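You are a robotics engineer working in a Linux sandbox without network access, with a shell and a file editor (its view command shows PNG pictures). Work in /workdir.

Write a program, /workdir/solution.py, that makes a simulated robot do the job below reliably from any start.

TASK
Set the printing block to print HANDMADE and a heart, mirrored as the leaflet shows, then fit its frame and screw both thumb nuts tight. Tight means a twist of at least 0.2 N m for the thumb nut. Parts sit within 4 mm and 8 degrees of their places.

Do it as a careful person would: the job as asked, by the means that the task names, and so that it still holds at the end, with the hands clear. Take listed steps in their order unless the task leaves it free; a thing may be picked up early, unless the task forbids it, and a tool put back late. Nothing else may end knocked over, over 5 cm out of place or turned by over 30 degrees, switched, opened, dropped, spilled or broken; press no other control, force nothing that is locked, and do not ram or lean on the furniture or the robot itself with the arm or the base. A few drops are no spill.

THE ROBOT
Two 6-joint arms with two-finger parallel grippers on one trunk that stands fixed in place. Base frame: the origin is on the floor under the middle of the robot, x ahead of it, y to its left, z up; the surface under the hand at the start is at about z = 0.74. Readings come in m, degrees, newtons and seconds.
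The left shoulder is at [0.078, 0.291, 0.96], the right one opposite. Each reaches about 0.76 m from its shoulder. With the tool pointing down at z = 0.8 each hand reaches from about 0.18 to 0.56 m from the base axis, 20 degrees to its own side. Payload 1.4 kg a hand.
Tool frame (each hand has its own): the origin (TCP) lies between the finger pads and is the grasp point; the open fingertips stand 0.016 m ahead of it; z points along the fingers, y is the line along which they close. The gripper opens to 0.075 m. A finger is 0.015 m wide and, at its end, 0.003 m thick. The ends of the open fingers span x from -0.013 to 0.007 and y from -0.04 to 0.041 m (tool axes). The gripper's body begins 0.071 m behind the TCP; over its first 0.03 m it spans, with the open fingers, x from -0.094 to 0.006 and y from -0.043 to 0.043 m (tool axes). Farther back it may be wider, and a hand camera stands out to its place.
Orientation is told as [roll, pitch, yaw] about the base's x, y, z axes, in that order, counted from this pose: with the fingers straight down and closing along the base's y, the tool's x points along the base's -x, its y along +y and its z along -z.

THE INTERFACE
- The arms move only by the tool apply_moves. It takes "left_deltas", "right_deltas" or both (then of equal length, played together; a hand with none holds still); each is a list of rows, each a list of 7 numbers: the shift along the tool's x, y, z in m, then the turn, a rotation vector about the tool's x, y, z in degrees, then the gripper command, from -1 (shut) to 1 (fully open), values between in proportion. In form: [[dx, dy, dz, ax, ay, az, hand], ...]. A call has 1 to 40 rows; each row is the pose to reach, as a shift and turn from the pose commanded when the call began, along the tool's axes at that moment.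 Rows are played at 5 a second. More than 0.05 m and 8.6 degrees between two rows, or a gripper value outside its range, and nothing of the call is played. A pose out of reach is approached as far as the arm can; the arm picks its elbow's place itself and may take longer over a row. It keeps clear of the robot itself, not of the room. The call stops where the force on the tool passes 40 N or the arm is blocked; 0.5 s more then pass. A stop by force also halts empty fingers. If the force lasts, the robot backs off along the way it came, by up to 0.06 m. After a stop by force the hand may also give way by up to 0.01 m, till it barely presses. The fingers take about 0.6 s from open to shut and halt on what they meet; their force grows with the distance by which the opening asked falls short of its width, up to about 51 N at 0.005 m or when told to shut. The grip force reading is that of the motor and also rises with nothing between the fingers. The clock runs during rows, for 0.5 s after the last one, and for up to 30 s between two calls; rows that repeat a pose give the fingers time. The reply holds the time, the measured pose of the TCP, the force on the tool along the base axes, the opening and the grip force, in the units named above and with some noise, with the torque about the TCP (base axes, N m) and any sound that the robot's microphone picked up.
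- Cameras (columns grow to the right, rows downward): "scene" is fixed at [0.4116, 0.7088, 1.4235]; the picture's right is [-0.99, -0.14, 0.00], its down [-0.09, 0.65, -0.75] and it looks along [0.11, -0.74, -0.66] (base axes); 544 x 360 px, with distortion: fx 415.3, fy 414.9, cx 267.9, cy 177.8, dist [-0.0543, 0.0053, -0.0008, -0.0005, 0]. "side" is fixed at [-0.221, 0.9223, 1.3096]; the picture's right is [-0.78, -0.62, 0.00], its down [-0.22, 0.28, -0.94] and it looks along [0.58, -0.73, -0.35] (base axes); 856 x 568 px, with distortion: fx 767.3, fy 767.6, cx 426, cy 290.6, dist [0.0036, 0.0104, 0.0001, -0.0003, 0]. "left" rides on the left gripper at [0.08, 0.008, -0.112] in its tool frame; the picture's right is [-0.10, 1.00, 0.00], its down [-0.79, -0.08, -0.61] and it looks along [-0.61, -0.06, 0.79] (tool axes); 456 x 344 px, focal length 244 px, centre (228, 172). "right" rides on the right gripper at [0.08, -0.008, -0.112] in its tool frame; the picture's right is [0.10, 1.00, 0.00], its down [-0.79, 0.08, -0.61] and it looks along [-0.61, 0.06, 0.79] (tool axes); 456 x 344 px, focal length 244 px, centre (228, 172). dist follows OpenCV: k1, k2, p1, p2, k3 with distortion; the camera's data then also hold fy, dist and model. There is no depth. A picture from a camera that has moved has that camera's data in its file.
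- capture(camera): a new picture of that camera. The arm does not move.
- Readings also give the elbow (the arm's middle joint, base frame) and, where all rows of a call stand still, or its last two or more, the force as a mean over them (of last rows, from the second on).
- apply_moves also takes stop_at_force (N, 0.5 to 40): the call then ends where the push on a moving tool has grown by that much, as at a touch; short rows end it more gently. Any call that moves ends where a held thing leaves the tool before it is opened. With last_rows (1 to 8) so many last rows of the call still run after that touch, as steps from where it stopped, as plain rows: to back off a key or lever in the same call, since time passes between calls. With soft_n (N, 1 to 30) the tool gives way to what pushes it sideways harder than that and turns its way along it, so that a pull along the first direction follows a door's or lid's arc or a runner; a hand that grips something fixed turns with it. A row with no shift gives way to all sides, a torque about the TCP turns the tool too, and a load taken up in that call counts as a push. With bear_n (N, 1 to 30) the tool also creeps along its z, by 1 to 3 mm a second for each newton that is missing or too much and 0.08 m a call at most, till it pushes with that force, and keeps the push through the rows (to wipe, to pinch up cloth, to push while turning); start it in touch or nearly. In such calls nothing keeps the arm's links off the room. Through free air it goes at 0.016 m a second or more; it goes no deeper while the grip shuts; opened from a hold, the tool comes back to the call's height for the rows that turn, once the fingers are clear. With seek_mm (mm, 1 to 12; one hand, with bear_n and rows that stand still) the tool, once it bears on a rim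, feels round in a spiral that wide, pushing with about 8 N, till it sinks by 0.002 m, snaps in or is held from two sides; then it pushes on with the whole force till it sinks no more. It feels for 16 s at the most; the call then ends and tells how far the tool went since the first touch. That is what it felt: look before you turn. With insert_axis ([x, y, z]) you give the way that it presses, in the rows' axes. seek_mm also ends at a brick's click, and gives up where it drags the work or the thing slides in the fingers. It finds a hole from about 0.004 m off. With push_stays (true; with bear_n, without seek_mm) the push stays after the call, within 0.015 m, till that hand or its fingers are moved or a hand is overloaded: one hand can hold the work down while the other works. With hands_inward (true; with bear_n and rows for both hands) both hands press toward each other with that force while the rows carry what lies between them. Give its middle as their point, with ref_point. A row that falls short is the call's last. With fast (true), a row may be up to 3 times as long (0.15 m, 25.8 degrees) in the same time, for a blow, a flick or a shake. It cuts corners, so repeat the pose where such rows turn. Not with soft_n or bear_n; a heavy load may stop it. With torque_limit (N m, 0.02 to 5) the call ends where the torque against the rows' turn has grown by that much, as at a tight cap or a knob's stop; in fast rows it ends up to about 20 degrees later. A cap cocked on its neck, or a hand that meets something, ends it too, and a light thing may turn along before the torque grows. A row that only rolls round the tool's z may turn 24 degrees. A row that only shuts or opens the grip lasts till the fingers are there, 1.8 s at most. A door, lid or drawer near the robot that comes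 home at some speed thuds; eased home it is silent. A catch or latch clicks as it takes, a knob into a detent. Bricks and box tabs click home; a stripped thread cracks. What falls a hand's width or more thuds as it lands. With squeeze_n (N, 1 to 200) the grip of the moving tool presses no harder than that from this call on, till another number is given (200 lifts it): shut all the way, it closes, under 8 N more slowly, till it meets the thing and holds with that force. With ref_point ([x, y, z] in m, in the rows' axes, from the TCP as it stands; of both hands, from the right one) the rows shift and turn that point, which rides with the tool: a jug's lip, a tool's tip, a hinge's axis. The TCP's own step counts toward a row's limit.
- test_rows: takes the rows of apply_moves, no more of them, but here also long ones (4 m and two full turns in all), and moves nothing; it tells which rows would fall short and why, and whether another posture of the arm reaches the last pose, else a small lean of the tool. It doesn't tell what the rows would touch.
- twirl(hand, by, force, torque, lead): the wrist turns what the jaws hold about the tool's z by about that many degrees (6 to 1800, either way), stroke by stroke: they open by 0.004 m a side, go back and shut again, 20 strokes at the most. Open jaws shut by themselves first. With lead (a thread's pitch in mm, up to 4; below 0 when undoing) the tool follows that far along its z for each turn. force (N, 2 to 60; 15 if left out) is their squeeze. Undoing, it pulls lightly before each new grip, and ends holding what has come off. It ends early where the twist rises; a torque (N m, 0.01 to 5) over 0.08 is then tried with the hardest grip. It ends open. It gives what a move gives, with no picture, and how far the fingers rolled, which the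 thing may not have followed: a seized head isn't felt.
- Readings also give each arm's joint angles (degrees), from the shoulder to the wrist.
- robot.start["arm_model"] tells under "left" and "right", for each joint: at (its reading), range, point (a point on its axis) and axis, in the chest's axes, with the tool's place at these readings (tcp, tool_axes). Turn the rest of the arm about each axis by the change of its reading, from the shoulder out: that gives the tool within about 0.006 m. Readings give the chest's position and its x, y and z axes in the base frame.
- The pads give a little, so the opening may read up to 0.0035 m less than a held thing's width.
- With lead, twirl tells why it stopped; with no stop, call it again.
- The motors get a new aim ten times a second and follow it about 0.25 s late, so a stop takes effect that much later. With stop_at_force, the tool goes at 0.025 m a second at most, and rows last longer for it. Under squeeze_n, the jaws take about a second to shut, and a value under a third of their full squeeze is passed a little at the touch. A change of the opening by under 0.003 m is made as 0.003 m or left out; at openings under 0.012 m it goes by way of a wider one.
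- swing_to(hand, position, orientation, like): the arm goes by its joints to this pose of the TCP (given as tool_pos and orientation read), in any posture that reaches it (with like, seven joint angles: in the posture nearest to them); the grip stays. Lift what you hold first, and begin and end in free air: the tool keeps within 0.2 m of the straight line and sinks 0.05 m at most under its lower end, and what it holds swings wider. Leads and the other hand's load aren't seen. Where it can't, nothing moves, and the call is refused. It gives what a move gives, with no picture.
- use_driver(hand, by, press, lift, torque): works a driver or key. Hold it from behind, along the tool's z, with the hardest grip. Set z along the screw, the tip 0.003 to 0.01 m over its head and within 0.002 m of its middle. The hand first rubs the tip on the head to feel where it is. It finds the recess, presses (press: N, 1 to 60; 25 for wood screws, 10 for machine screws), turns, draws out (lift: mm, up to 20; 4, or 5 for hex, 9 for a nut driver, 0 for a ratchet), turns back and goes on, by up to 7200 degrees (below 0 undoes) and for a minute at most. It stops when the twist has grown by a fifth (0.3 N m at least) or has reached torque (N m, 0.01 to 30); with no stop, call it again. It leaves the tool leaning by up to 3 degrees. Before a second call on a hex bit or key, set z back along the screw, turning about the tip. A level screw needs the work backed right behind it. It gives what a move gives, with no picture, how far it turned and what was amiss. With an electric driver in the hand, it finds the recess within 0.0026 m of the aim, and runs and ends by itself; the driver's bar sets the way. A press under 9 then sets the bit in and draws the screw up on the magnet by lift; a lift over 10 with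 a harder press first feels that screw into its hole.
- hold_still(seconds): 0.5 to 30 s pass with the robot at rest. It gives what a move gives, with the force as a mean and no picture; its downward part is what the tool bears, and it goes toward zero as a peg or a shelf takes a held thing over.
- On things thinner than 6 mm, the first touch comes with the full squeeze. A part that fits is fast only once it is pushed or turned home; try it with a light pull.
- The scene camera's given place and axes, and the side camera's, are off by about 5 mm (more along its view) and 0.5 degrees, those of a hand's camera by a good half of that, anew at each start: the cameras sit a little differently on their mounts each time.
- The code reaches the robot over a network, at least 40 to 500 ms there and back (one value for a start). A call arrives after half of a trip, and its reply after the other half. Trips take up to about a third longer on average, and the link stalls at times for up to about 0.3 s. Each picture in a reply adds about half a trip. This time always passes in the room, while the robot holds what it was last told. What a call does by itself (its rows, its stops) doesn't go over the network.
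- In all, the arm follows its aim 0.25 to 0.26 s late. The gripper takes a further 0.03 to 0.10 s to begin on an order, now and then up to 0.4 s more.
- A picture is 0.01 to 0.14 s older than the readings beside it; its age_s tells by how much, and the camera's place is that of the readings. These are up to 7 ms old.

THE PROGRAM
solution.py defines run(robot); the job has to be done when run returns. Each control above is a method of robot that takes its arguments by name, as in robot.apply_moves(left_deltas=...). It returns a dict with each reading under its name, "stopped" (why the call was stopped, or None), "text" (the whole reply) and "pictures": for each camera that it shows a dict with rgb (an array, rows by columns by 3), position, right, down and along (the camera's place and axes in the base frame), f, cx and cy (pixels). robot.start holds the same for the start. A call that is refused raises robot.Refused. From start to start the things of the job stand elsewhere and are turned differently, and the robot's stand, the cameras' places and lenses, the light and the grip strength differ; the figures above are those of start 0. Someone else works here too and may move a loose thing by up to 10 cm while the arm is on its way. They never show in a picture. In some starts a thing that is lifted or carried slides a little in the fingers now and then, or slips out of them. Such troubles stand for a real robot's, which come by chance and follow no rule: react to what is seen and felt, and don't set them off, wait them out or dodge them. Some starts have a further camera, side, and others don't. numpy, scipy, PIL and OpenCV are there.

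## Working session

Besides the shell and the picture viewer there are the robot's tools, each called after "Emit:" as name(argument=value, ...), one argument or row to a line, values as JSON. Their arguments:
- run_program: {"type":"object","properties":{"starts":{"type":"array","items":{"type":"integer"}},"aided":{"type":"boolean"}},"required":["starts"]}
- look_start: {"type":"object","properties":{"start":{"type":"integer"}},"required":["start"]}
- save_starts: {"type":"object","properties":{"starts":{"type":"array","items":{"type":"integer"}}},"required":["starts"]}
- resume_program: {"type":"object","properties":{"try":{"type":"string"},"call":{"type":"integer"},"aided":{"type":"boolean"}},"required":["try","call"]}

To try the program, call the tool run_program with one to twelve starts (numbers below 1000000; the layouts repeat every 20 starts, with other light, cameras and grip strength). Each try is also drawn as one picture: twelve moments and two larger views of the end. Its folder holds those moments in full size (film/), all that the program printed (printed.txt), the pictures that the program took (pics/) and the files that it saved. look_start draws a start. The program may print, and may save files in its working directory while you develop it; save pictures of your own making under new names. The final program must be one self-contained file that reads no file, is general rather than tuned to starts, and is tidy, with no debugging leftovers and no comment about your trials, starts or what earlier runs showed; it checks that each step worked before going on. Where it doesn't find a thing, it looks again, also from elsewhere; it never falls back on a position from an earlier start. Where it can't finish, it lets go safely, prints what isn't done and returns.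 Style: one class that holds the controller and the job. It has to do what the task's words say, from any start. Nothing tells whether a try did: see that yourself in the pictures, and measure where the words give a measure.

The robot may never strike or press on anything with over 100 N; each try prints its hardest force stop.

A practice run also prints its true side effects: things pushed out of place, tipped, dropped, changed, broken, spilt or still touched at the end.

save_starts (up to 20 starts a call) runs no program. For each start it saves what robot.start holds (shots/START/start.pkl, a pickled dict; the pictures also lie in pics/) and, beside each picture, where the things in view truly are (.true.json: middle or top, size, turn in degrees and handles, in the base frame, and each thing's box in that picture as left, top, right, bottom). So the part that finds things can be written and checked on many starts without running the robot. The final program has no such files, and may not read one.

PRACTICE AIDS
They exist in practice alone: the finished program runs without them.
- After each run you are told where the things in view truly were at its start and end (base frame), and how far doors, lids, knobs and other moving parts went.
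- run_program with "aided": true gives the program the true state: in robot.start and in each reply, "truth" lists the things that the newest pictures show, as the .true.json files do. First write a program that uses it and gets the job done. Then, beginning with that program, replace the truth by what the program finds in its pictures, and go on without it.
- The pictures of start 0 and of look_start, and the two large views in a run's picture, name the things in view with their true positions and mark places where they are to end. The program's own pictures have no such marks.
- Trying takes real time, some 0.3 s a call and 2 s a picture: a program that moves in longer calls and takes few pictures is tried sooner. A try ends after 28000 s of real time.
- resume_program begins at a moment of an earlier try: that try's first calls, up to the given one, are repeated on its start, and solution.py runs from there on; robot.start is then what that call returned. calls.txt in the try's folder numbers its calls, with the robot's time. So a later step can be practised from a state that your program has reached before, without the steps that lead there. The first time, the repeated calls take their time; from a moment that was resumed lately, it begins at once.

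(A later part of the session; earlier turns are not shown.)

View /workdir/tmp/a.png

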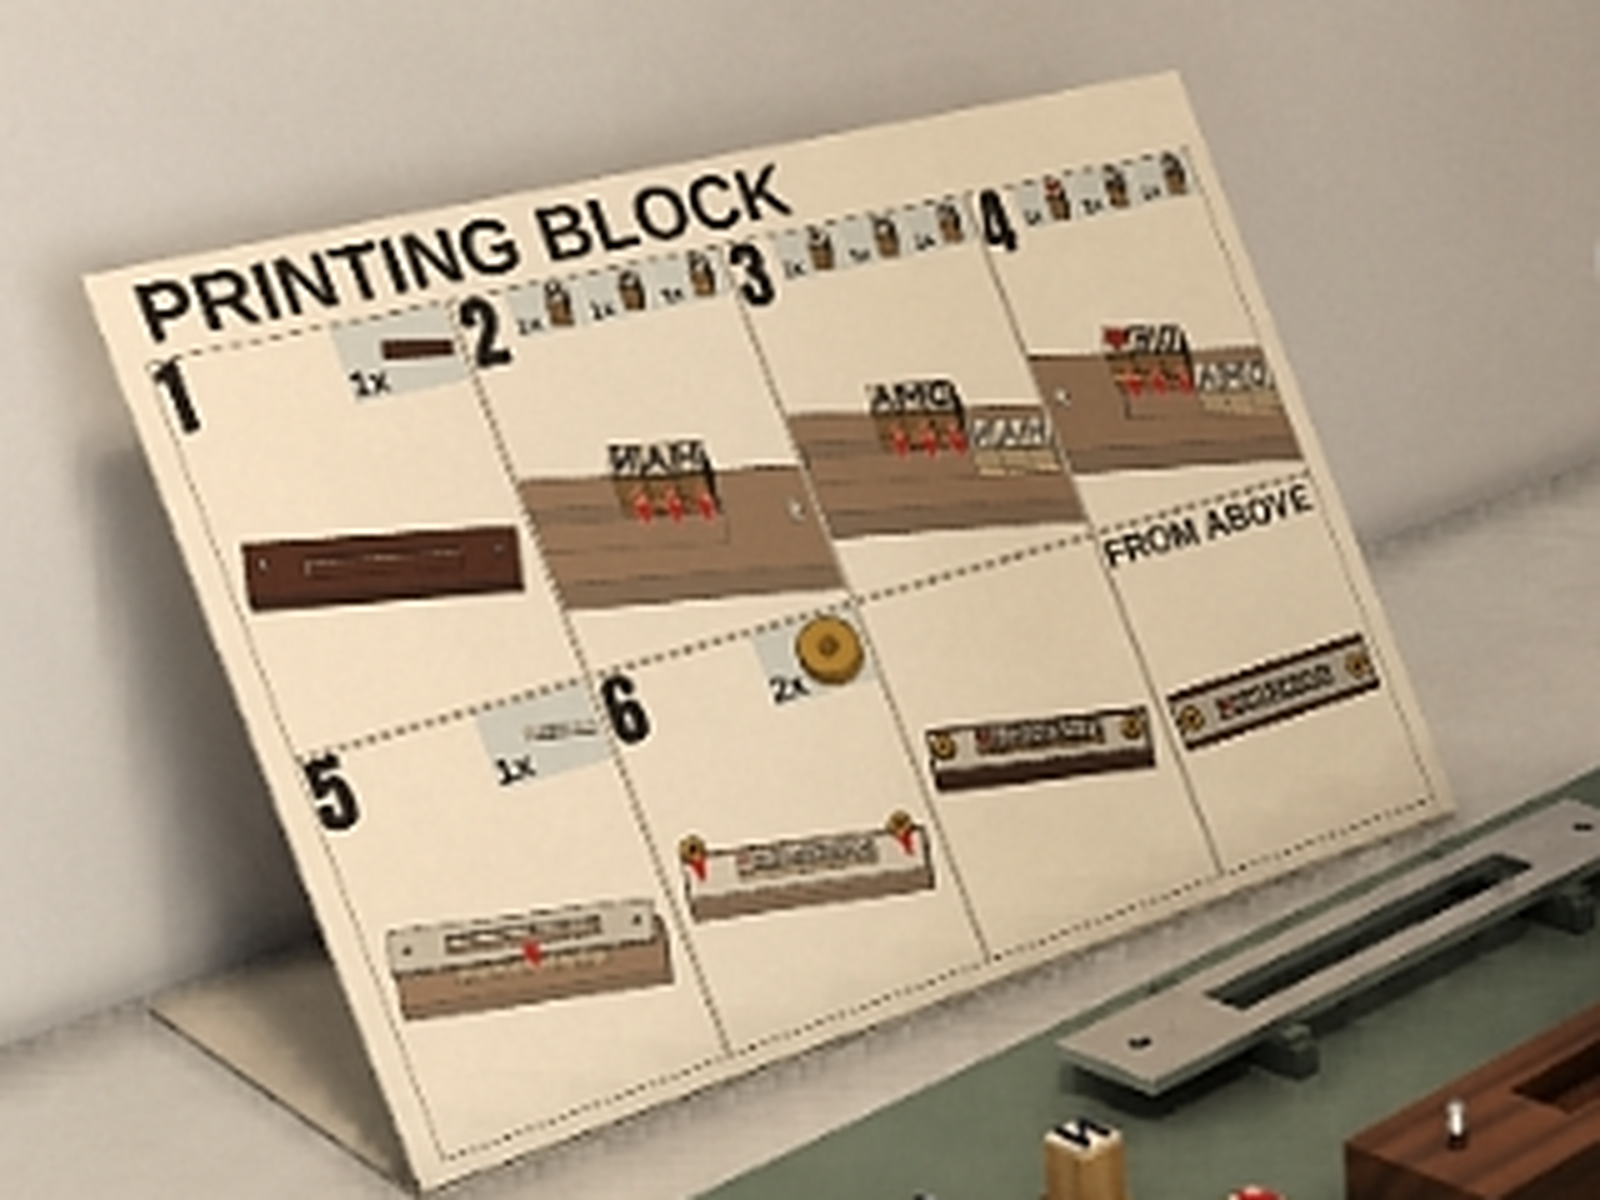

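View /workdir/tmp/b.png

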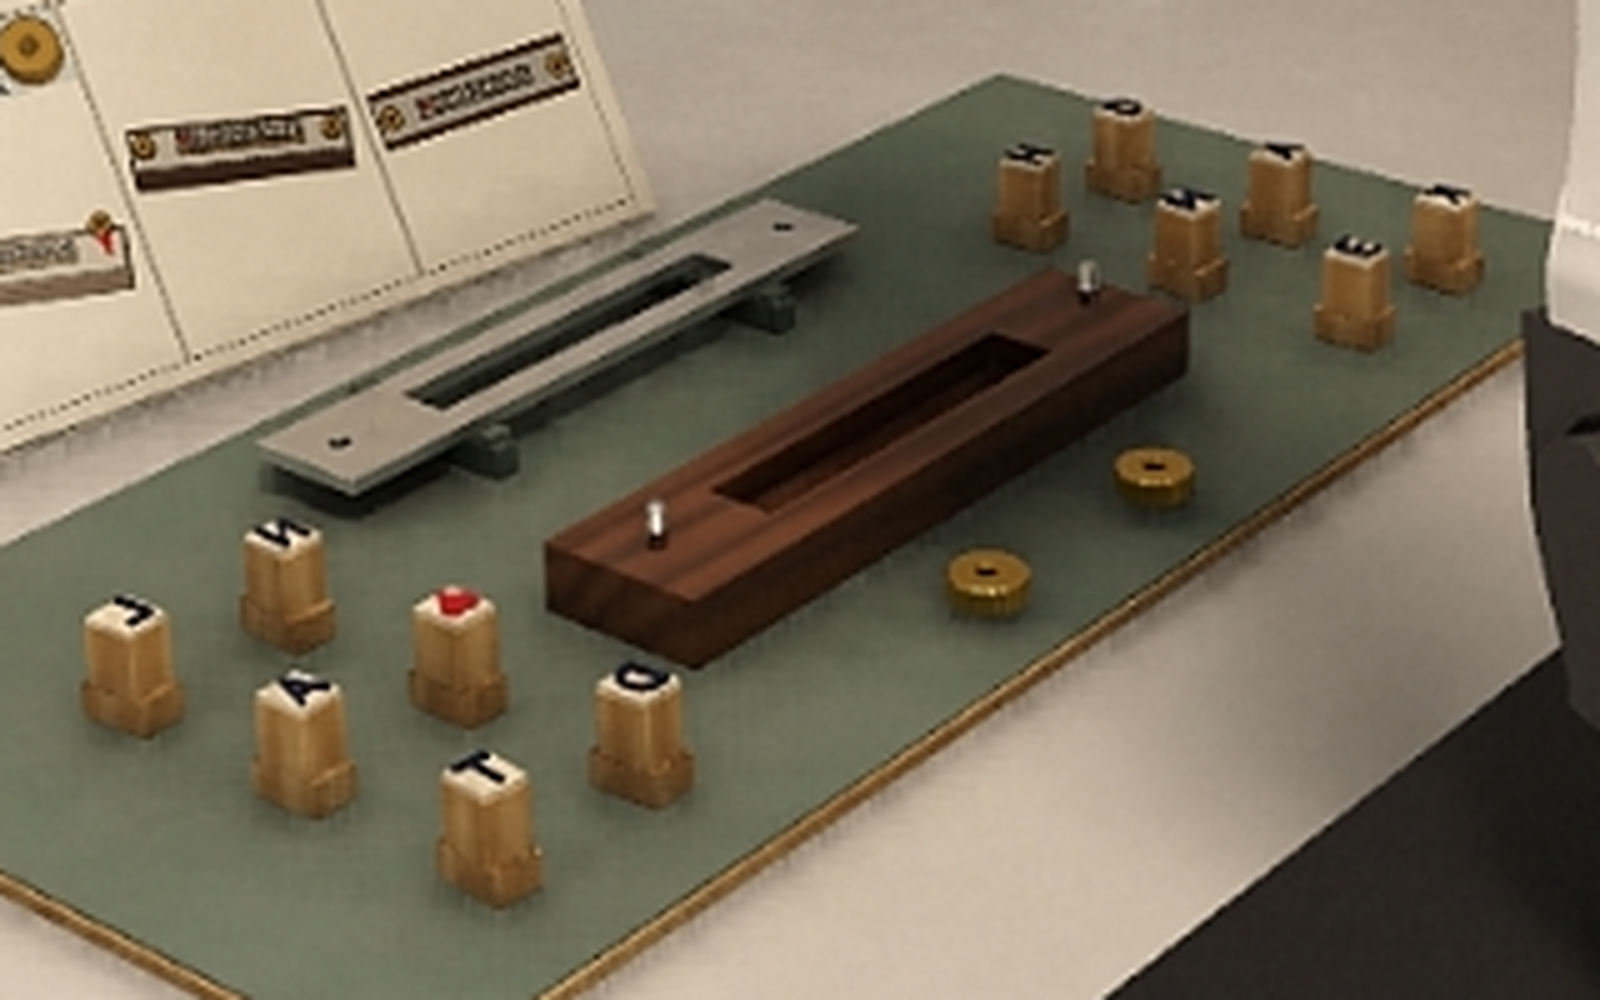

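View /workdir/tmp/c.png

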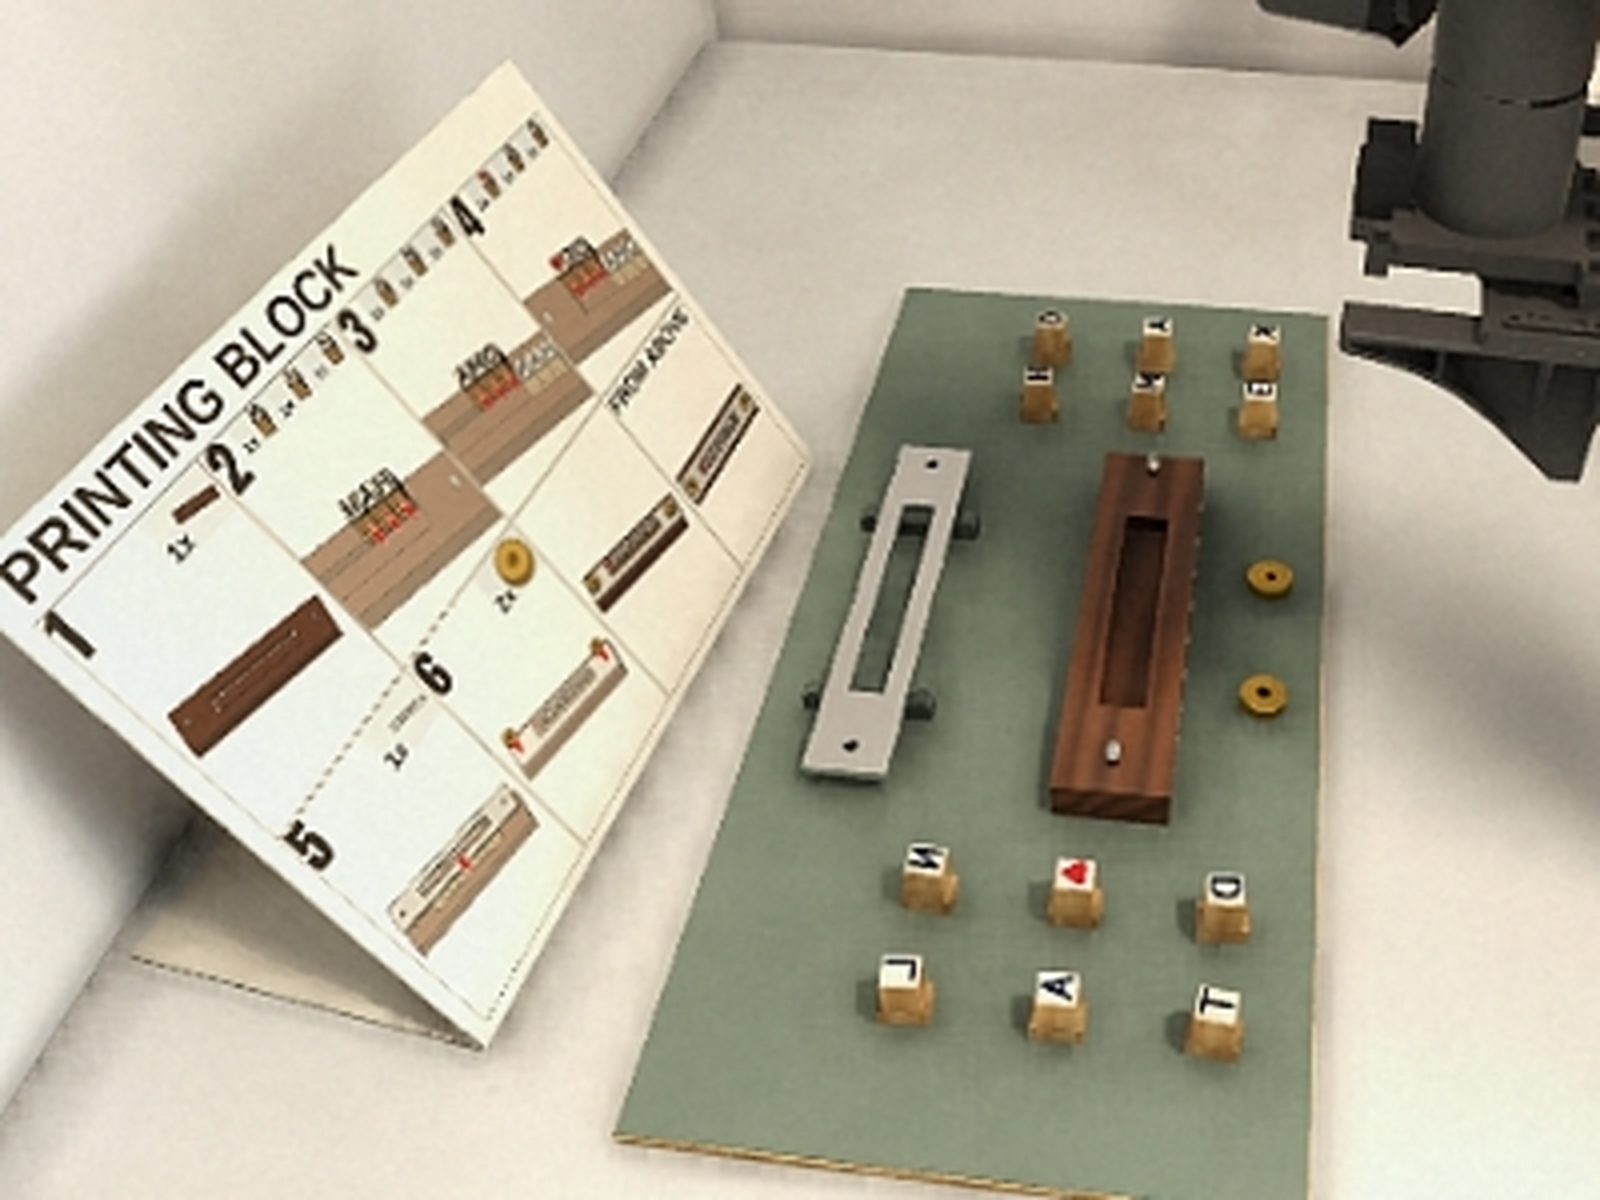

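```bash
cd /workdir; python3 - <<'E'
import json,glob,pickle,numpy as np
for s in range(20):
    T={}
    for c in ['scene','side','left','right']:
        try: d=json.load(open(f'/workdir/shots/{s}/pics/000_{c}.true.json'))
        except: continue
        for t in d['things']: T[(t['name'],tuple(t['centre']))]=t
    h=[t for t in T.values() if t['name']=='type holder'][0]
    a=np.radians(h['yaw']+90); R=np.array([[np.cos(a),np.sin(a)],[-np.sin(a),np.cos(a)]])
    d=pickle.load(open(f'shots/{s}/start.pkl','rb'))
    print('start',s,h['centre'],h['yaw'],list(d['pictures']),d['chest position'],d['left_tool_pos'],d['right_tool_pos'],d['pictures']['scene']['position'],d['pictures']['scene']['rgb'].shape,d['pictures']['left']['rgb'].shape,d['pictures']['left']['f'])
    o=''
    for k,t in sorted(T.items(),key=lambda a:(a[0][0])):
        p=R@(np.array(t['centre'][:2])-h['centre'][:2])*1000
        o+=f"{t['name'].replace('letter ','').replace(' block','')[:5]}({p[0]:.0f},{p[1]:.0f},{t['yaw']-h['yaw']:.0f}) "
    print('    ',o)
E
python3 - <<'E'
from PIL import Image
W=Image.new('RGB',(544*4,360*5))
for s in range(20):
    W.paste(Image.open(f'/workdir/shots/{s}/pics/000_scene.png').resize((544,360)),((s%4)*544,(s//4)*360))
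W.save('/workdir/tmp/a.png')
E
```

```text
start 0 [0.478, 0.076, 0.768] -89.0 ['scene', 'right', 'left', 'side'] [0.0001, 0.0, 0.96] [0.2954, 0.1555, 1.0072] [0.2841, -0.4206, 1.0041] [0.4116 0.7088 1.4235] (360, 544, 3) (344, 456, 3) 243.9
     heart(10,186,180) a(10,246,2) a(10,-244,3) d(-60,185,4) d(80,-244,177) e(-60,-185,183) h(80,-184,6) k(-60,-245,0) m(10,-184,-4) n(80,186,-3) t(-60,245,-6) locki(135,1,0) print(45,0,0) thumb(-73,44,0) thumb(-73,-44,0) type (0,0,0) 
start 1 [0.492, 0.023, 0.768] -90.0 ['scene', 'right', 'left', 'side'] [-0.0001, -0.0001, 0.96] [0.2493, 0.4772, 0.996] [0.2692, -0.4435, 0.97] [-0.032   0.6253  1.9779] (360, 544, 3) (344, 456, 3) 243.9
     heart(9,185,180) a(9,245,2) a(10,-245,3) d(-61,185,4) d(80,-244,177) e(-60,-185,183) h(80,-184,6) k(-60,-245,0) l(79,246,5) m(10,-185,-4) n(79,186,-3) t(-61,245,-6) locki(135,1,0) thumb(-74,44,0) thumb(-73,-44,0) type (0,0,0) 
start 2 [0.479, 0.082, 0.768] -91.0 ['scene', 'right', 'left', 'side'] [0.0, -0.0001, 0.9599] [0.2881, 0.1696, 1.0107] [0.2866, -0.4201, 0.9673] [ 0.1102 -0.4649  1.5978] (360, 544, 3) (344, 456, 3) 243.9
     heart(10,184,180) a(10,244,2) a(10,-246,3) d(-60,185,4) d(80,-246,177) e(-60,-185,183) h(80,-186,6) k(-60,-245,0) m(10,-186,-4) n(80,184,-3) t(-60,245,-6) locki(135,-1,0) print(45,-0,0) thumb(-73,44,0) thumb(-72,-44,0) type (0,0,0) 
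start 3 [0.474, 0.006, 0.768] -88.0 ['scene', 'right', 'left', 'side'] [0.0002, 0.0001, 0.9601] [0.364, 0.2109, 0.9707] [0.2659, -0.4526, 0.9689] [0.8063 0.6714 1.8016] (360, 544, 3) (344, 456, 3) 243.9
     heart(10,186,180) a(11,246,2) a(8,-244,3) d(-60,186,4) d(79,-245,177) e(-61,-184,183) h(79,-185,6) k(-62,-244,0) l(81,245,5) m(9,-184,-4) n(81,185,-3) t(-58,246,-6) locki(134,-1,0) thumb(-73,45,0) thumb(-74,-43,0) type (0,0,0) 
start 4 [0.478, 0.047, 0.768] -90.0 ['scene', 'right', 'left', 'side'] [0.0, -0.0001, 0.9601] [0.2381, 0.4839, 0.9692] [0.2761, -0.4338, 0.9704] [ 0.0742 -0.3648  1.7144] (360, 544, 3) (344, 456, 3) 243.9
     heart(9,185,180) a(9,245,2) a(12,-245,3) d(-61,184,4) d(82,-245,177) e(-58,-186,183) h(82,-185,6) k(-58,-246,0) l(79,245,5) m(12,-185,-4) n(79,185,-3) t(-61,244,-6) locki(135,1,0) thumb(-73,43,0) thumb(-72,-45,0) type (0,0,0) 
start 5 [0.473, 0.053, 0.768] -87.0 ['scene', 'right', 'left', 'side'] [0.0001, 0.0002, 0.9602] [0.3359, 0.2108, 0.9704] [0.2809, -0.434, 0.9692] [0.6202 0.6579 1.5008] (360, 544, 3) (344, 456, 3) 243.9
     heart(11,186,180) a(11,246,2) a(9,-245,3) d(-59,185,4) d(79,-244,177) e(-60,-184,183) h(79,-185,6) l(81,245,5) m(9,-185,-4) n(81,185,-3) t(-58,245,-6) locki(135,-0,0) print(45,1,0) thumb(-73,45,0) thumb(-72,-43,0) type (0,0,0) 
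start 6 [0.478, 0.054, 0.768] -91.0 ['scene', 'right', 'left', 'side'] [0.0002, 0.0001, 0.9599] [0.35, 0.1868, 0.9705] [0.278, -0.4307, 0.9686] [0.8146 0.7533 1.7943] (360, 544, 3) (344, 456, 3) 243.9
     heart(9,185,180) a(9,245,2) a(11,-245,3) d(-61,185,4) d(81,-245,177) e(-59,-185,183) h(81,-185,6) l(79,245,5) m(11,-185,-4) n(79,185,-3) t(-61,245,-6) locki(135,0,0) print(45,-0,0) thumb(-73,44,0) thumb(-72,-44,0) type (0,0,0) 
start 7 [0.477, 0.082, 0.768] -91.0 ['scene', 'right', 'left', 'side'] [-0.0001, 0.0001, 0.9599] [0.3664, 0.2151, 0.9704] [0.2874, -0.4193, 1.0024] [0.666  0.5197 1.5729] (360, 544, 3) (344, 456, 3) 243.9
     heart(9,184,180) a(9,244,2) a(12,-246,3) d(-61,184,4) d(82,-245,177) e(-59,-186,183) h(81,-185,6) l(79,245,5) m(11,-186,-4) n(79,185,-3) t(-61,244,-6) locki(135,0,0) print(45,-0,0) thumb(-73,43,0) thumb(-72,-45,0) type (0,0,0) 
start 8 [0.488, 0.079, 0.768] -88.0 ['scene', 'right', 'left', 'side'] [0.0001, 0.0, 0.9601] [0.2286, 0.4992, 0.9684] [0.2853, -0.4213, 0.9709] [ 0.1236 -0.483   1.681 ] (360, 544, 3) (344, 456, 3) 243.9
     heart(8,185,180) a(9,245,2) a(11,-246,3) d(-62,184,4) d(81,-245,177) e(-59,-186,183) h(81,-185,6) k(-59,-246,0) l(79,245,5) m(11,-185,-4) n(79,185,-3) t(-62,244,-6) locki(135,0,0) thumb(-74,43,0) thumb(-73,-44,0) type (0,0,0) 
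start 9 [0.467, 0.084, 0.768] -90.0 ['scene', 'right', 'left', 'side'] [-0.0001, -0.0, 0.9599] [0.3264, 0.2254, 0.9966] [0.2891, -0.4197, 0.9694] [0.6274 0.5829 1.5071] (360, 544, 3) (344, 456, 3) 243.9
     heart(10,185,180) a(10,245,2) a(11,-245,3) d(-60,185,4) d(81,-245,177) e(-59,-185,183) h(81,-185,6) l(80,245,5) m(11,-185,-4) n(80,185,-3) t(-60,245,-6) locki(135,0,0) print(45,0,0) thumb(-73,44,0) thumb(-73,-44,0) type (0,0,0) 
start 10 [0.478, 0.086, 0.768] -90.0 ['scene', 'right', 'left', 'side'] [0.0002, -0.0002, 0.9599] [0.3276, 0.223, 0.9705] [0.2871, -0.417, 0.9689] [ 0.1647 -0.505   1.5949] (360, 544, 3) (344, 456, 3) 243.9
     heart(10,185,180) a(10,245,2) a(10,-245,3) d(-60,185,4) d(80,-245,177) e(-60,-185,183) h(80,-185,6) l(80,245,5) m(10,-185,-4) n(80,185,-3) t(-60,245,-6) locki(135,0,0) print(45,0,0) thumb(-73,44,0) thumb(-73,-44,0) type (0,0,0) 
start 11 [0.469, 0.071, 0.768] -88.0 ['scene', 'right', 'left', 'side'] [0.0001, -0.0, 0.9601] [0.2821, 0.1793, 1.0178] [0.2839, -0.4227, 0.9673] [0.3315 0.528  1.6246] (360, 544, 3) (344, 456, 3) 243.9
     heart(9,185,180) a(10,245,2) a(11,-246,3) d(-61,184,4) d(81,-245,177) e(-58,-185,183) h(82,-185,6) k(-59,-245,0) m(12,-186,-4) n(80,185,-3) t(-61,244,-6) locki(135,0,0) print(45,0,0) thumb(-73,44,0) thumb(-73,-44,0) type (0,0,0) 
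start 12 [0.471, 0.06, 0.768] -91.0 ['scene', 'right', 'left', 'side'] [0.0, -0.0002, 0.96] [0.2754, 0.1911, 1.0162] [0.2801, -0.4275, 0.9906] [0.4271 0.6363 1.4507] (360, 544, 3) (344, 456, 3) 243.9
     heart(10,185,180) a(10,245,2) a(11,-245,3) d(-60,185,4) d(81,-245,177) e(-59,-185,183) h(81,-185,6) k(-59,-245,0) m(11,-185,-4) n(80,185,-3) t(-60,245,-6) locki(135,0,0) print(45,-0,0) thumb(-73,44,0) thumb(-72,-44,0) type (0,0,0) 
start 13 [0.467, 0.038, 0.768] -92.0 ['scene', 'right', 'left', 'side'] [-0.0001, 0.0, 0.9602] [0.2987, 0.1495, 0.971] [0.2742, -0.4372, 0.9676] [0.7166 0.886  1.6401] (360, 544, 3) (344, 456, 3) 243.9
     heart(10,184,180) a(8,244,2) a(12,-246,3) d(-60,184,4) d(82,-245,177) e(-59,-186,183) h(82,-185,6) k(-58,-246,0) m(11,-186,-4) n(79,185,-3) t(-62,244,-6) locki(135,1,0) print(45,-0,0) thumb(-74,43,0) thumb(-72,-45,0) type (0,0,0) 
start 14 [0.471, 0.066, 0.768] -91.0 ['scene', 'right', 'left', 'side'] [-0.0002, 0.0002, 0.96] [0.3482, 0.1904, 0.9704] [0.2825, -0.4254, 0.9936] [0.7619 0.6115 1.4064] (360, 544, 3) (344, 456, 3) 243.9
     heart(11,185,180) a(12,245,2) a(8,-245,3) d(-59,186,4) d(78,-245,177) e(-62,-184,183) h(78,-185,6) l(82,244,5) m(8,-185,-4) n(81,184,-3) t(-58,246,-6) locki(135,-1,0) print(45,-0,0) thumb(-73,45,0) thumb(-73,-43,0) type (0,0,0) 
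start 15 [0.47, 0.083, 0.768] -87.0 ['scene', 'right', 'left', 'side'] [-0.0001, 0.0001, 0.9602] [0.3324, 0.216, 0.9702] [0.2861, -0.4165, 0.9702] [ 0.1561 -0.4858  1.6053] (360, 544, 3) (344, 456, 3) 243.9
     heart(8,185,180) a(8,245,2) a(11,-245,3) d(-61,184,4) d(81,-245,177) e(-59,-185,183) h(80,-184,6) l(78,245,5) m(11,-185,-4) n(78,185,-3) t(-62,245,-6) locki(134,1,0) print(44,1,0) thumb(-74,44,0) thumb(-73,-44,0) type (0,0,0) 
start 16 [0.491, 0.058, 0.768] -88.0 ['scene', 'right', 'left', 'side'] [-0.0001, -0.0001, 0.9599] [0.3448, 0.1959, 0.9705] [0.2825, -0.4317, 0.9908] [ 0.1936 -0.4905  1.6402] (360, 544, 3) (344, 456, 3) 243.9
     heart(10,186,180) a(11,246,2) a(9,-244,3) d(-60,185,4) d(80,-245,177) e(-60,-184,183) h(80,-185,6) l(81,245,5) m(10,-184,-4) n(81,185,-3) t(-59,245,-6) locki(135,0,0) print(45,0,0) thumb(-72,45,0) thumb(-74,-43,0) type (0,0,0) 
start 17 [0.469, 0.061, 0.768] -87.0 ['scene', 'right', 'left', 'side'] [0.0003, -0.0001, 0.9601] [0.3434, 0.1976, 0.9704] [0.2822, -0.4274, 0.9987] [0.6772 0.6976 1.3983] (360, 544, 3) (344, 456, 3) 243.9
     heart(11,186,180) a(11,246,2) a(10,-245,3) d(-59,185,4) d(79,-244,177) e(-60,-184,183) h(79,-184,6) l(81,245,5) m(10,-185,-4) n(81,185,-3) t(-59,245,-6) locki(135,-0,0) print(45,1,0) thumb(-73,45,0) thumb(-72,-43,0) type (0,0,0) 
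start 18 [0.486, 0.044, 0.768] -90.0 ['scene', 'right', 'left', 'side'] [-0.0001, -0.0001, 0.9599] [0.3389, 0.2032, 0.9706] [0.2783, -0.4359, 0.9993] [0.7773 0.5693 1.5352] (360, 544, 3) (344, 456, 3) 243.9
     heart(10,185,180) a(11,245,2) a(9,-245,3) d(-60,185,4) d(79,-245,177) e(-61,-185,183) h(79,-185,6) l(81,245,5) m(9,-185,-4) n(80,185,-3) t(-59,245,-6) locki(135,0,0) print(45,0,0) thumb(-73,45,0) thumb(-74,-43,0) type (0,0,0) 
start 19 [0.485, 0.025, 0.768] -87.0 ['scene', 'right', 'left', 'side'] [-0.0002, 0.0, 0.9599] [0.3026, 0.1408, 0.9973] [0.2718, -0.445, 0.9697] [ 0.1784 -0.493   1.6394] (360, 544, 3) (344, 456, 3) 243.9
     heart(12,186,180) a(12,245,2) a(9,-245,3) d(-58,185,4) d(79,-245,177) e(-61,-184,183) h(79,-185,6) k(-61,-244,0) m(9,-185,-4) n(82,185,-3) t(-58,245,-6) locki(135,-1,0) print(45,-0,0) thumb(-72,45,0) thumb(-72,-43,0) type (0,0,0) 
```

View /workdir/tmp/a.png

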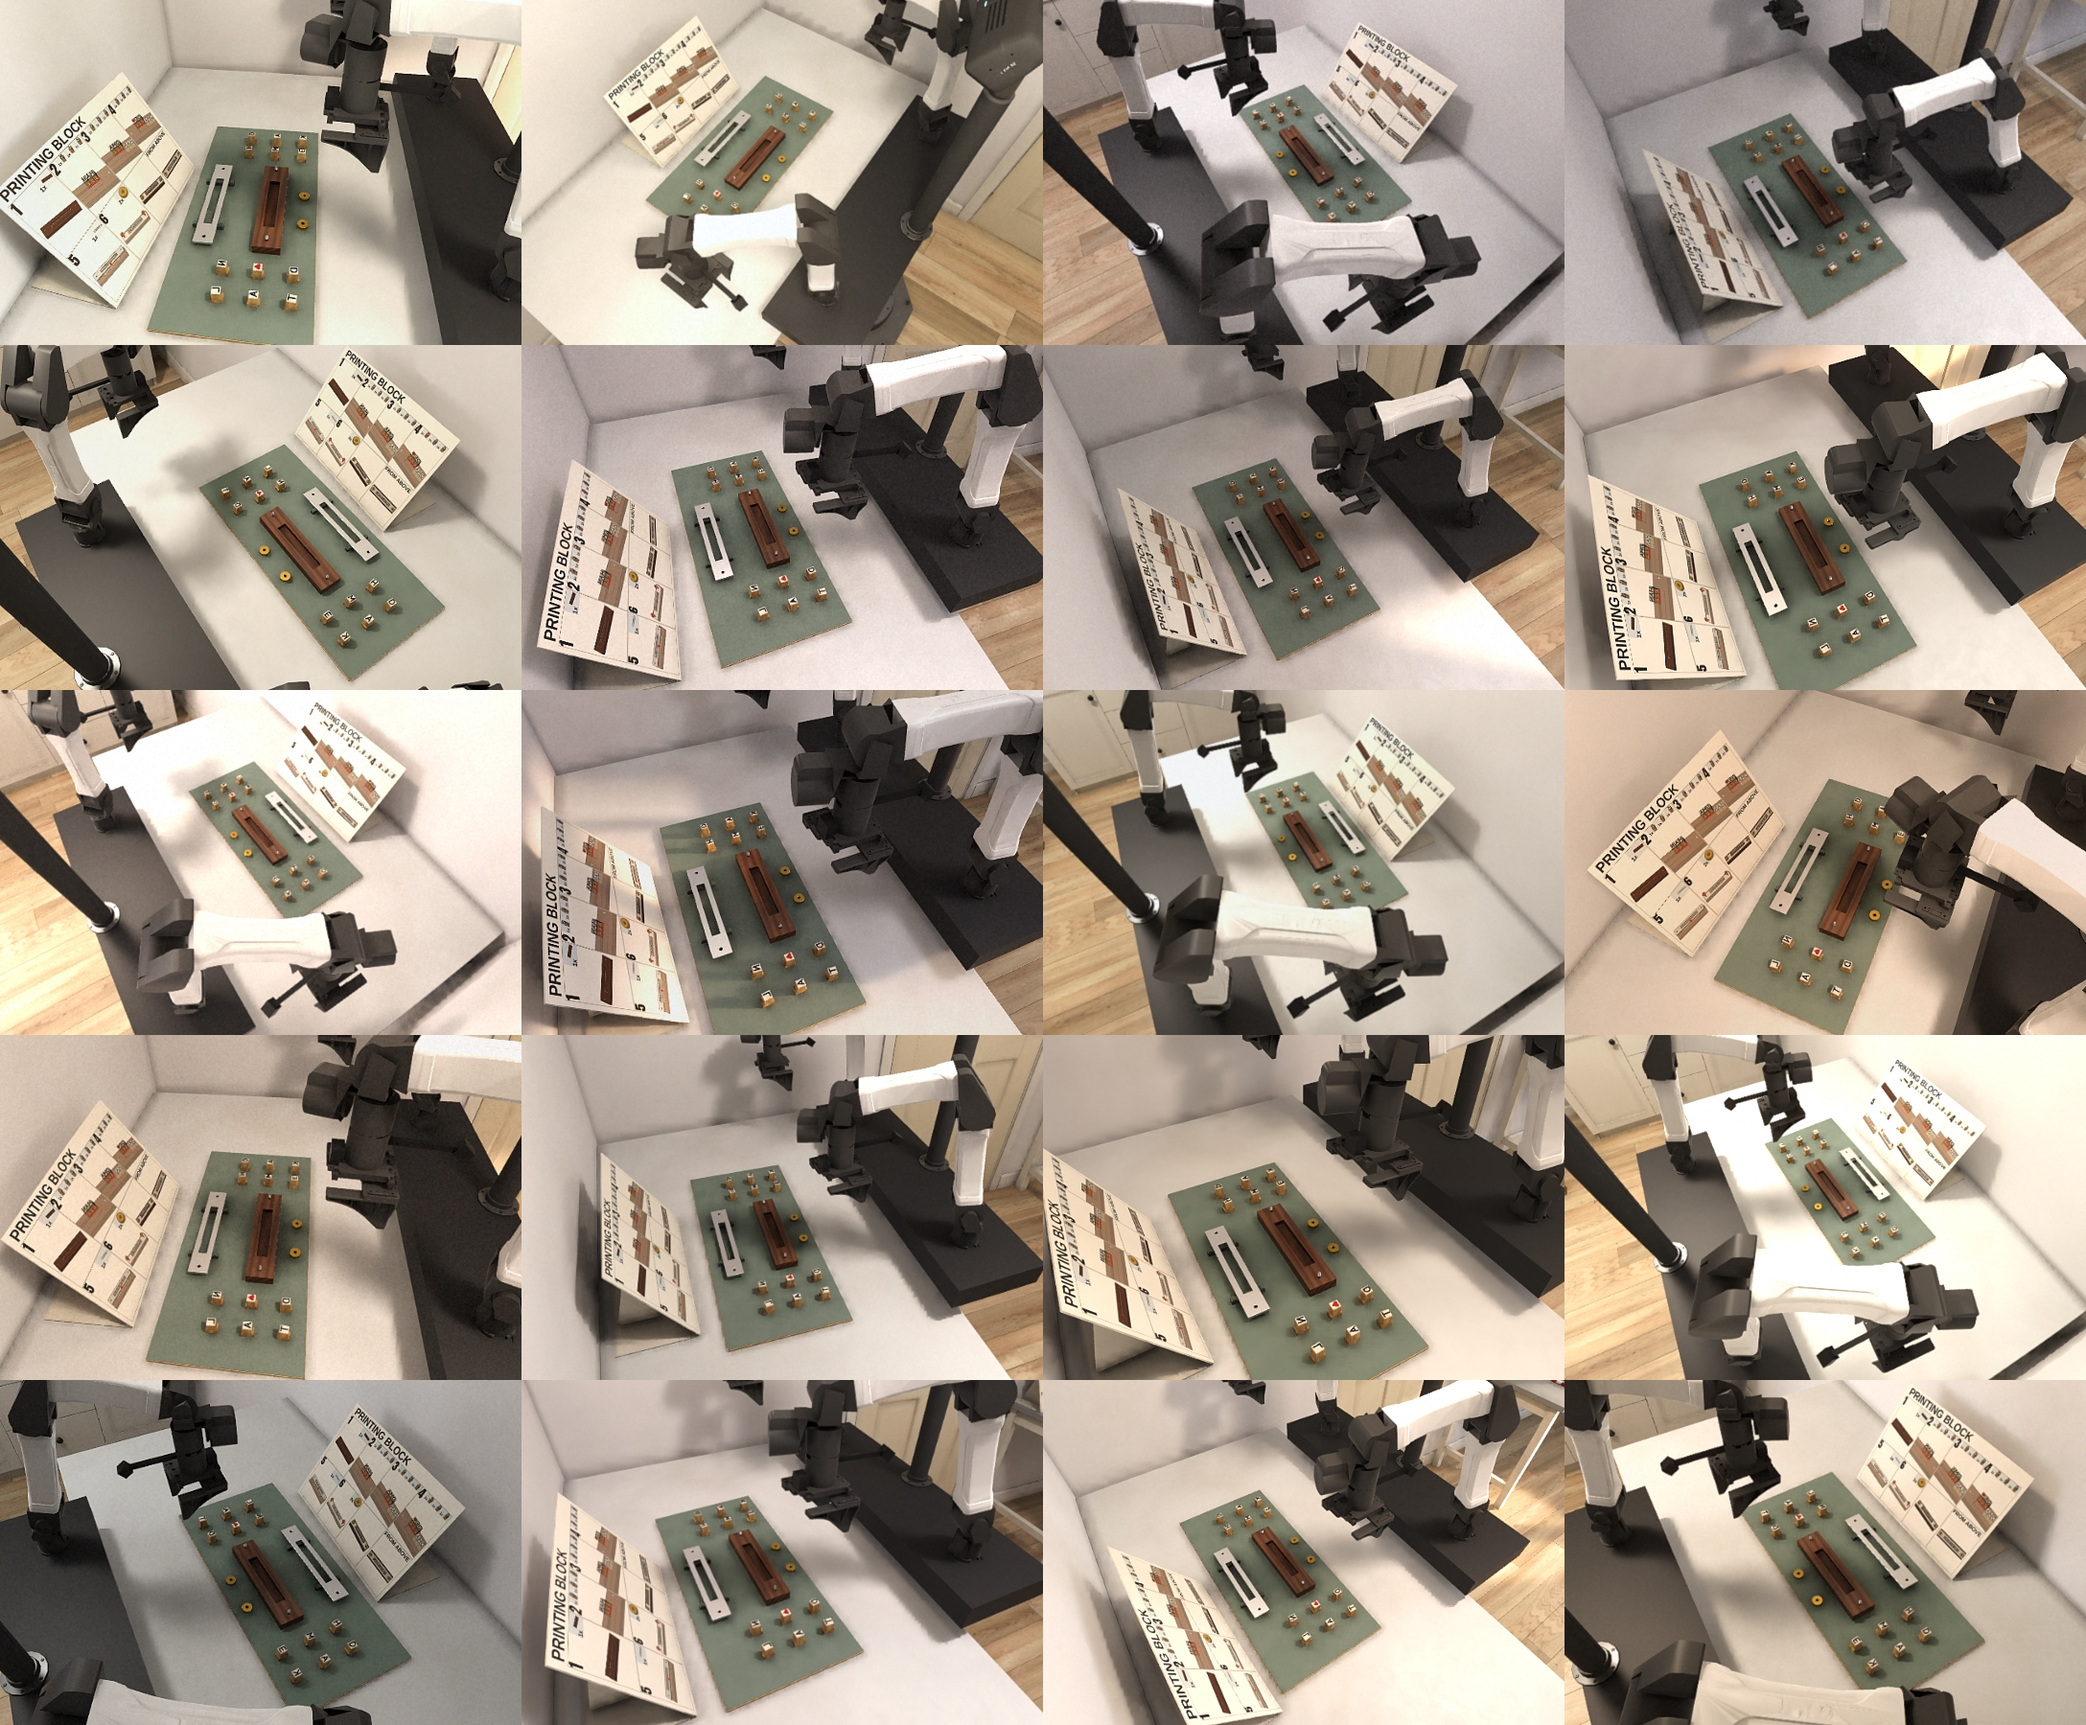

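```bash
cd /workdir; cat > solution.py <<'E'
import numpy as np, pickle
from scipy.spatial.transform import Rotation as Rot
R0=np.diag([-1.,1,-1])
def ori(o): return Rot.from_euler('xyz',o,degrees=True).as_matrix()@R0
def run(robot):
    st=robot.start
    cmd={h:(np.array(st[h+'_tool_pos']),ori(st[h+'_orientation'])) for h in('left','right')}
    log=[]
    def go(h,p,o,g=1,hold=2):
        p0,Ra=cmd[h]; R=ori(o); p=np.array(p,float)
        d=Ra.T@(p-p0); rv=Rot.from_matrix(Ra.T@R).as_rotvec(degrees=True)
        n=int(max(np.linalg.norm(d)/0.03,np.linalg.norm(rv)/8)+1)
        rows=[list(d*k/n)+list(rv*k/n)+[g] for k in range(1,n+1)]
        rows+=[rows[-1]]*hold
        r=robot.apply_moves(**{h+'_deltas':rows})
        cmd[h]=(p,R)
        print(h,'cmd',p,o,'got',r[h+'_tool_pos'],r[h+'_orientation'],r[h+'_joint angles'],r[h+'_contact_force'],r['stopped'],list(r['pictures']),r['clock'])
        log.append(r)
        return r
    def cap(c):
        r=robot.capture(camera=c); log.append(r); return r
    T={t['name']:t for t in st['truth']} if isinstance(st['truth'],list) else st['truth']
    H=np.array(T['type holder']['centre'])
    r=go('left',[H[0],H[1],0.90],[0,0,0]); print(r['text']); r=cap('left'); print(r['text']); print(r.keys())
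    go('left',[H[0],H[1],0.83],[0,0,0]); cap('left')
    go('left',[H[0]+0.11,H[1],0.83],[0,0,0]); cap('left')
    go('left',[H[0]+0.11,H[1]+0.08,0.95],[0,-25,0]); cap('left')
    go('left',[H[0]+0.11,H[1]-0.08,0.95],[0,-25,0]); cap('left')
    go('left',[H[0],H[1],0.86],[0,0,0]); 
    go('left',[H[0],H[1],0.82],[0,0,-90]); cap('left')
    go('left',[H[0],H[1]+0.105,0.81],[0,0,-90]); cap('left')
    go('left',[H[0]+0.01,H[1]+0.185,0.81],[0,0,-90]); cap('left')
    go('left',[H[0]+0.01,H[1]+0.185,0.81],[0,0,0]); cap('left')
    go('left',[H[0]+0.01,H[1]+0.185,0.81],[0,0,90]); cap('left')
    go('left',[H[0],H[1]+0.064,0.82],[0,0,90]); cap('left')
    go('left',[H[0],H[1]-0.064,0.82],[0,0,90]); cap('left')
    go('left',[H[0]-0.07,H[1]+0.04,0.82],[0,0,0]); cap('left')
    go('left',[0.3,0.35,0.95],[0,0,0],g=-1); cap('left')
    go('right',[H[0],H[1]-0.2,0.88],[0,0,0]); cap('right')
    go('right',[H[0]+0.01,H[1]-0.185,0.81],[0,0,90]); cap('right')
    go('right',[H[0],H[1],0.82],[0,0,90]); cap('right')
    go('right',[H[0]+0.01,H[1]-0.185,0.82],[0,0,0]); cap('right')
    go('right',[H[0]+0.01,H[1]-0.185,0.82],[0,0,-90]); cap('right')
    pickle.dump(log,open('log.pkl','wb'))
E
```

```text
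(no output)
```

Emit:
run_program(
  starts=[0],
  aided=true,
)

```text
start 0: the program ran to its end; ended at 61 s after 39 calls; force stops 0; side effects: none; picture: runs/002_start0/film.png
truly, at the start (base frame, m): type holder middle [0.478, 0.076, 0.768], turned -89.0 degrees; letter h block middle [0.561, -0.107, 0.766], turned -83.0 degrees; letter a block middle [0.484, 0.322, 0.766], turned -87.0 degrees; letter n block middle [0.555, 0.263, 0.766], turned -92.0 degrees; letter d block middle [0.415, 0.26, 0.766], turned -85.0 degrees; letter m block middle [0.491, -0.108, 0.766], turned -93.0 degrees; letter a block middle [0.492, -0.168, 0.766], turned -86.0 degrees; letter d block middle [0.562, -0.167, 0.766], turned 88.0 degrees; letter e block middle [0.421, -0.11, 0.766], turned 94.0 degrees; heart block middle [0.485, 0.262, 0.766], turned 91.0 degrees; locking frame middle [0.613, 0.079, 0.763], turned -89.0 degrees; thumb nut middle [0.404, 0.119, 0.754], turned -89.0 degrees; thumb nut middle [0.406, 0.031, 0.754], turned -89.0 degrees; letter t block middle [0.414, 0.32, 0.766], turned -95.0 degrees; printing project board middle [0.523, 0.077, 0.751], turned -89.0 degrees; letter k block middle [0.422, -0.17, 0.766], turned -89.0 degrees
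truly, at the end (base frame, m): type holder middle [0.478, 0.076, 0.768], turned -89.0 degrees; letter h block middle [0.561, -0.107, 0.766], turned -83.0 degrees; letter a block middle [0.484, 0.322, 0.766], turned -87.0 degrees; letter n block middle [0.555, 0.263, 0.766], turned -92.0 degrees; letter d block middle [0.415, 0.26, 0.766], turned -85.0 degrees; letter m block middle [0.491, -0.108, 0.766], turned -93.0 degrees; letter a block middle [0.492, -0.168, 0.766], turned -86.0 degrees; letter d block middle [0.562, -0.167, 0.766], turned 88.0 degrees; letter e block middle [0.421, -0.11, 0.766], turned 94.0 degrees; heart block middle [0.485, 0.262, 0.766], turned 91.0 degrees; locking frame middle [0.613, 0.079, 0.763], turned -89.0 degrees; thumb nut middle [0.404, 0.119, 0.754], turned -89.0 degrees; thumb nut middle [0.406, 0.031, 0.754], turned -89.0 degrees; letter k block middle [0.422, -0.17, 0.766], turned -89.0 degrees; letter t block middle [0.414, 0.32, 0.766], turned -95.0 degrees; printing project board middle [0.523, 0.077, 0.751], turned -89.0 degrees
9, -0.2] [36.5, 53.3, 0.0, 31.7, 73.2, 104.3, 33.4] [-3.0, 1.8, -0.3] None [] 11.6
left cmd [0.478 0.076 0.86 ] [0, 0, 0] got [0.3815, 0.083, 0.8668] [0.4, -0.2, 0.5] [30.8, 37.5, 0.0, 80.6, 62.0, 90.4, 31.3] [1.9, -1.7, -0.8] None [] 14.3
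left cmd [0.478 0.076 0.82 ] [0, 0, -90] got [0.3812, 0.0859, 0.8256] [0.1, 0.3, -89.2] [38.8, 38.0, 0.0, 89.7, 52.4, 90.3, -50.4] [4.3, -2.7, -1.6] None [] 17.9
left cmd [0.478 0.181 0.81 ] [0, 0, -90] got [0.3805, 0.1926, 0.8153] [0.0, 0.3, -89.6] [25.4, 28.0, 0.0, 108.9, 43.3, 90.3, -64.2] [5.2, -1.9, -2.4] None [] 20.4
left cmd [0.488 0.261 0.81 ] [0, 0, -90] got [0.3913, 0.2709, 0.8167] [-0.1, 0.4, -89.6] [12.6, 25.1, 0.0, 113.0, 42.0, 90.3, -77.0] [3.8, -0.8, -1.5] None [] 22.6
left cmd [0.488 0.261 0.81 ] [0, 0, 0] got [0.3946, 0.269, 0.8168] [0.0, -0.9, -0.6] [4.8, 31.6, 0.0, 102.5, 45.0, 90.0, 4.2] [-1.9, -0.3, 1.6] None [] 26.5
left cmd [0.488 0.261 0.81 ] [0, 0, 90] got [0.3912, 0.2697, 0.8143] [0.2, 0.1, 89.5] [-2.4, 24.0, 0.0, 115.2, 40.9, 89.9, 87.1] [4.8, 1.0, -1.9] None [] 30.5
left cmd [0.478 0.14  0.82 ] [0, 0, 90] got [0.3823, 0.1483, 0.8298] [-0.7, 0.6, 89.6] [18.3, 22.9, 0.0, 112.9, 43.3, 89.6, 107.9] [-4.3, 1.4, 1.0] None [] 33.1
left cmd [0.478 0.012 0.82 ] [0, 0, 90] got [0.3829, 0.081, 0.8298] [-0.7, 0.9, 89.0] [28.2, 28.0, 0.0, 105.2, 45.8, 89.6, 117.2] [-4.5, 2.8, 0.1] None [] 35.0
left cmd [0.408 0.116 0.82 ] [0, 0, 0] got [0.3137, 0.1864, 0.8254] [-0.3, 0.3, 0.2] [20.7, 20.1, 0.0, 118.0, 42.0, 89.6, 20.9] [3.7, -2.5, -0.9] None [] 39.0
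left cmd [0.3  0.35 0.95] [0, 0, 0] got [0.2086, 0.4252, 0.955] [0.1, -0.4, 0.0] [-33.1, -9.4, 0.0, 118.8, 70.1, 89.9, -33.2] [-1.8, -2.5, -1.7] None [] 42.6
right cmd [ 0.478 -0.124  0.88 ] [0, 0, 0] got [0.4827, -0.1226, 0.8796] [0.5, -0.5, 0.5] [20.7, 58.7, 0.0, 39.9, 80.8, 89.7, 20.3] [-10.7, -4.1, -1.9] None [] 46.9
right cmd [ 0.488 -0.109  0.81 ] [0, 0, 90] got [0.4855, -0.1091, 0.807] [0.8, 0.1, 89.3] [28.7, 57.7, 0.0, 58.4, 64.7, 89.7, -60.5] [8.5, 3.9, -1.5] None [] 50.9
right cmd [0.478 0.076 0.82 ] [0, 0, 90] got [0.4856, -0.0266, 0.8141] [-0.5, -0.8, 90.3] [36.6, 77.1, 0.0, 18.4, 83.6, 89.7, -53.7] [-2.7, -1.8, 1.9] None [] 52.9
right cmd [ 0.488 -0.109  0.82 ] [0, 0, 0] got [0.491, -0.216, 0.8088] [-0.1, 0.8, 0.4] [10.0, 56.6, 0.0, 60.3, 64.0, 90.0, 9.7] [2.0, -0.1, -1.5] None [] 56.9
right cmd [ 0.488 -0.109  0.82 ] [0, 0, -90] got [0.4904, -0.2169, 0.8103] [-0.9, 0.0, -89.4] [5.2, 44.2, 0.0, 82.5, 54.1, 90.0, 94.5] [7.4, 0.8, -1.7] None [] 60.9
```

Emit:
look_start(
  start=4,
)

```text
clock: 0.0
left_tool_pos: [0.2381, 0.4839, 0.9692]
left_orientation: [0.4, 0.4, 0.6]
left_contact_force: [0.2, -0.1, -0.7]
left_ft_torque: [-0.02, 0.01, -0.03]
left_opening: 0.0751
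left_grip_force: 0.1
left_joint angles: [-39.4, 3.7, 0.0, 103.3, 73.0, 90.5, -38.8]
left_elbow: [0.0888, 0.3229, 1.223]
right_tool_pos: [0.2761, -0.4338, 0.9704]
right_orientation: [-0.3, 0.6, -0.6]
right_contact_force: [1.0, -0.6, 0.3]
right_ft_torque: [0.0, 0.01, 0.0]
right_opening: 0.0751
right_grip_force: 0.1
right_joint angles: [-27.0, 4.8, 0.0, 101.9, 73.7, 90.5, -26.4]
right_elbow: [0.098, -0.3192, 1.2231]
chest position: [0.0, -0.0001, 0.9601]
chest axes: [[1.0, 0.0, 0.0], [0.0, 1.0, 0.0], [0.0, 0.0, 1.0]]
pictures: runs/003_start4/pics/000_scene.png, runs/003_start4/pics/000_right.png, runs/003_start4/pics/000_left.png, runs/003_start4/pics/000_side.png
```

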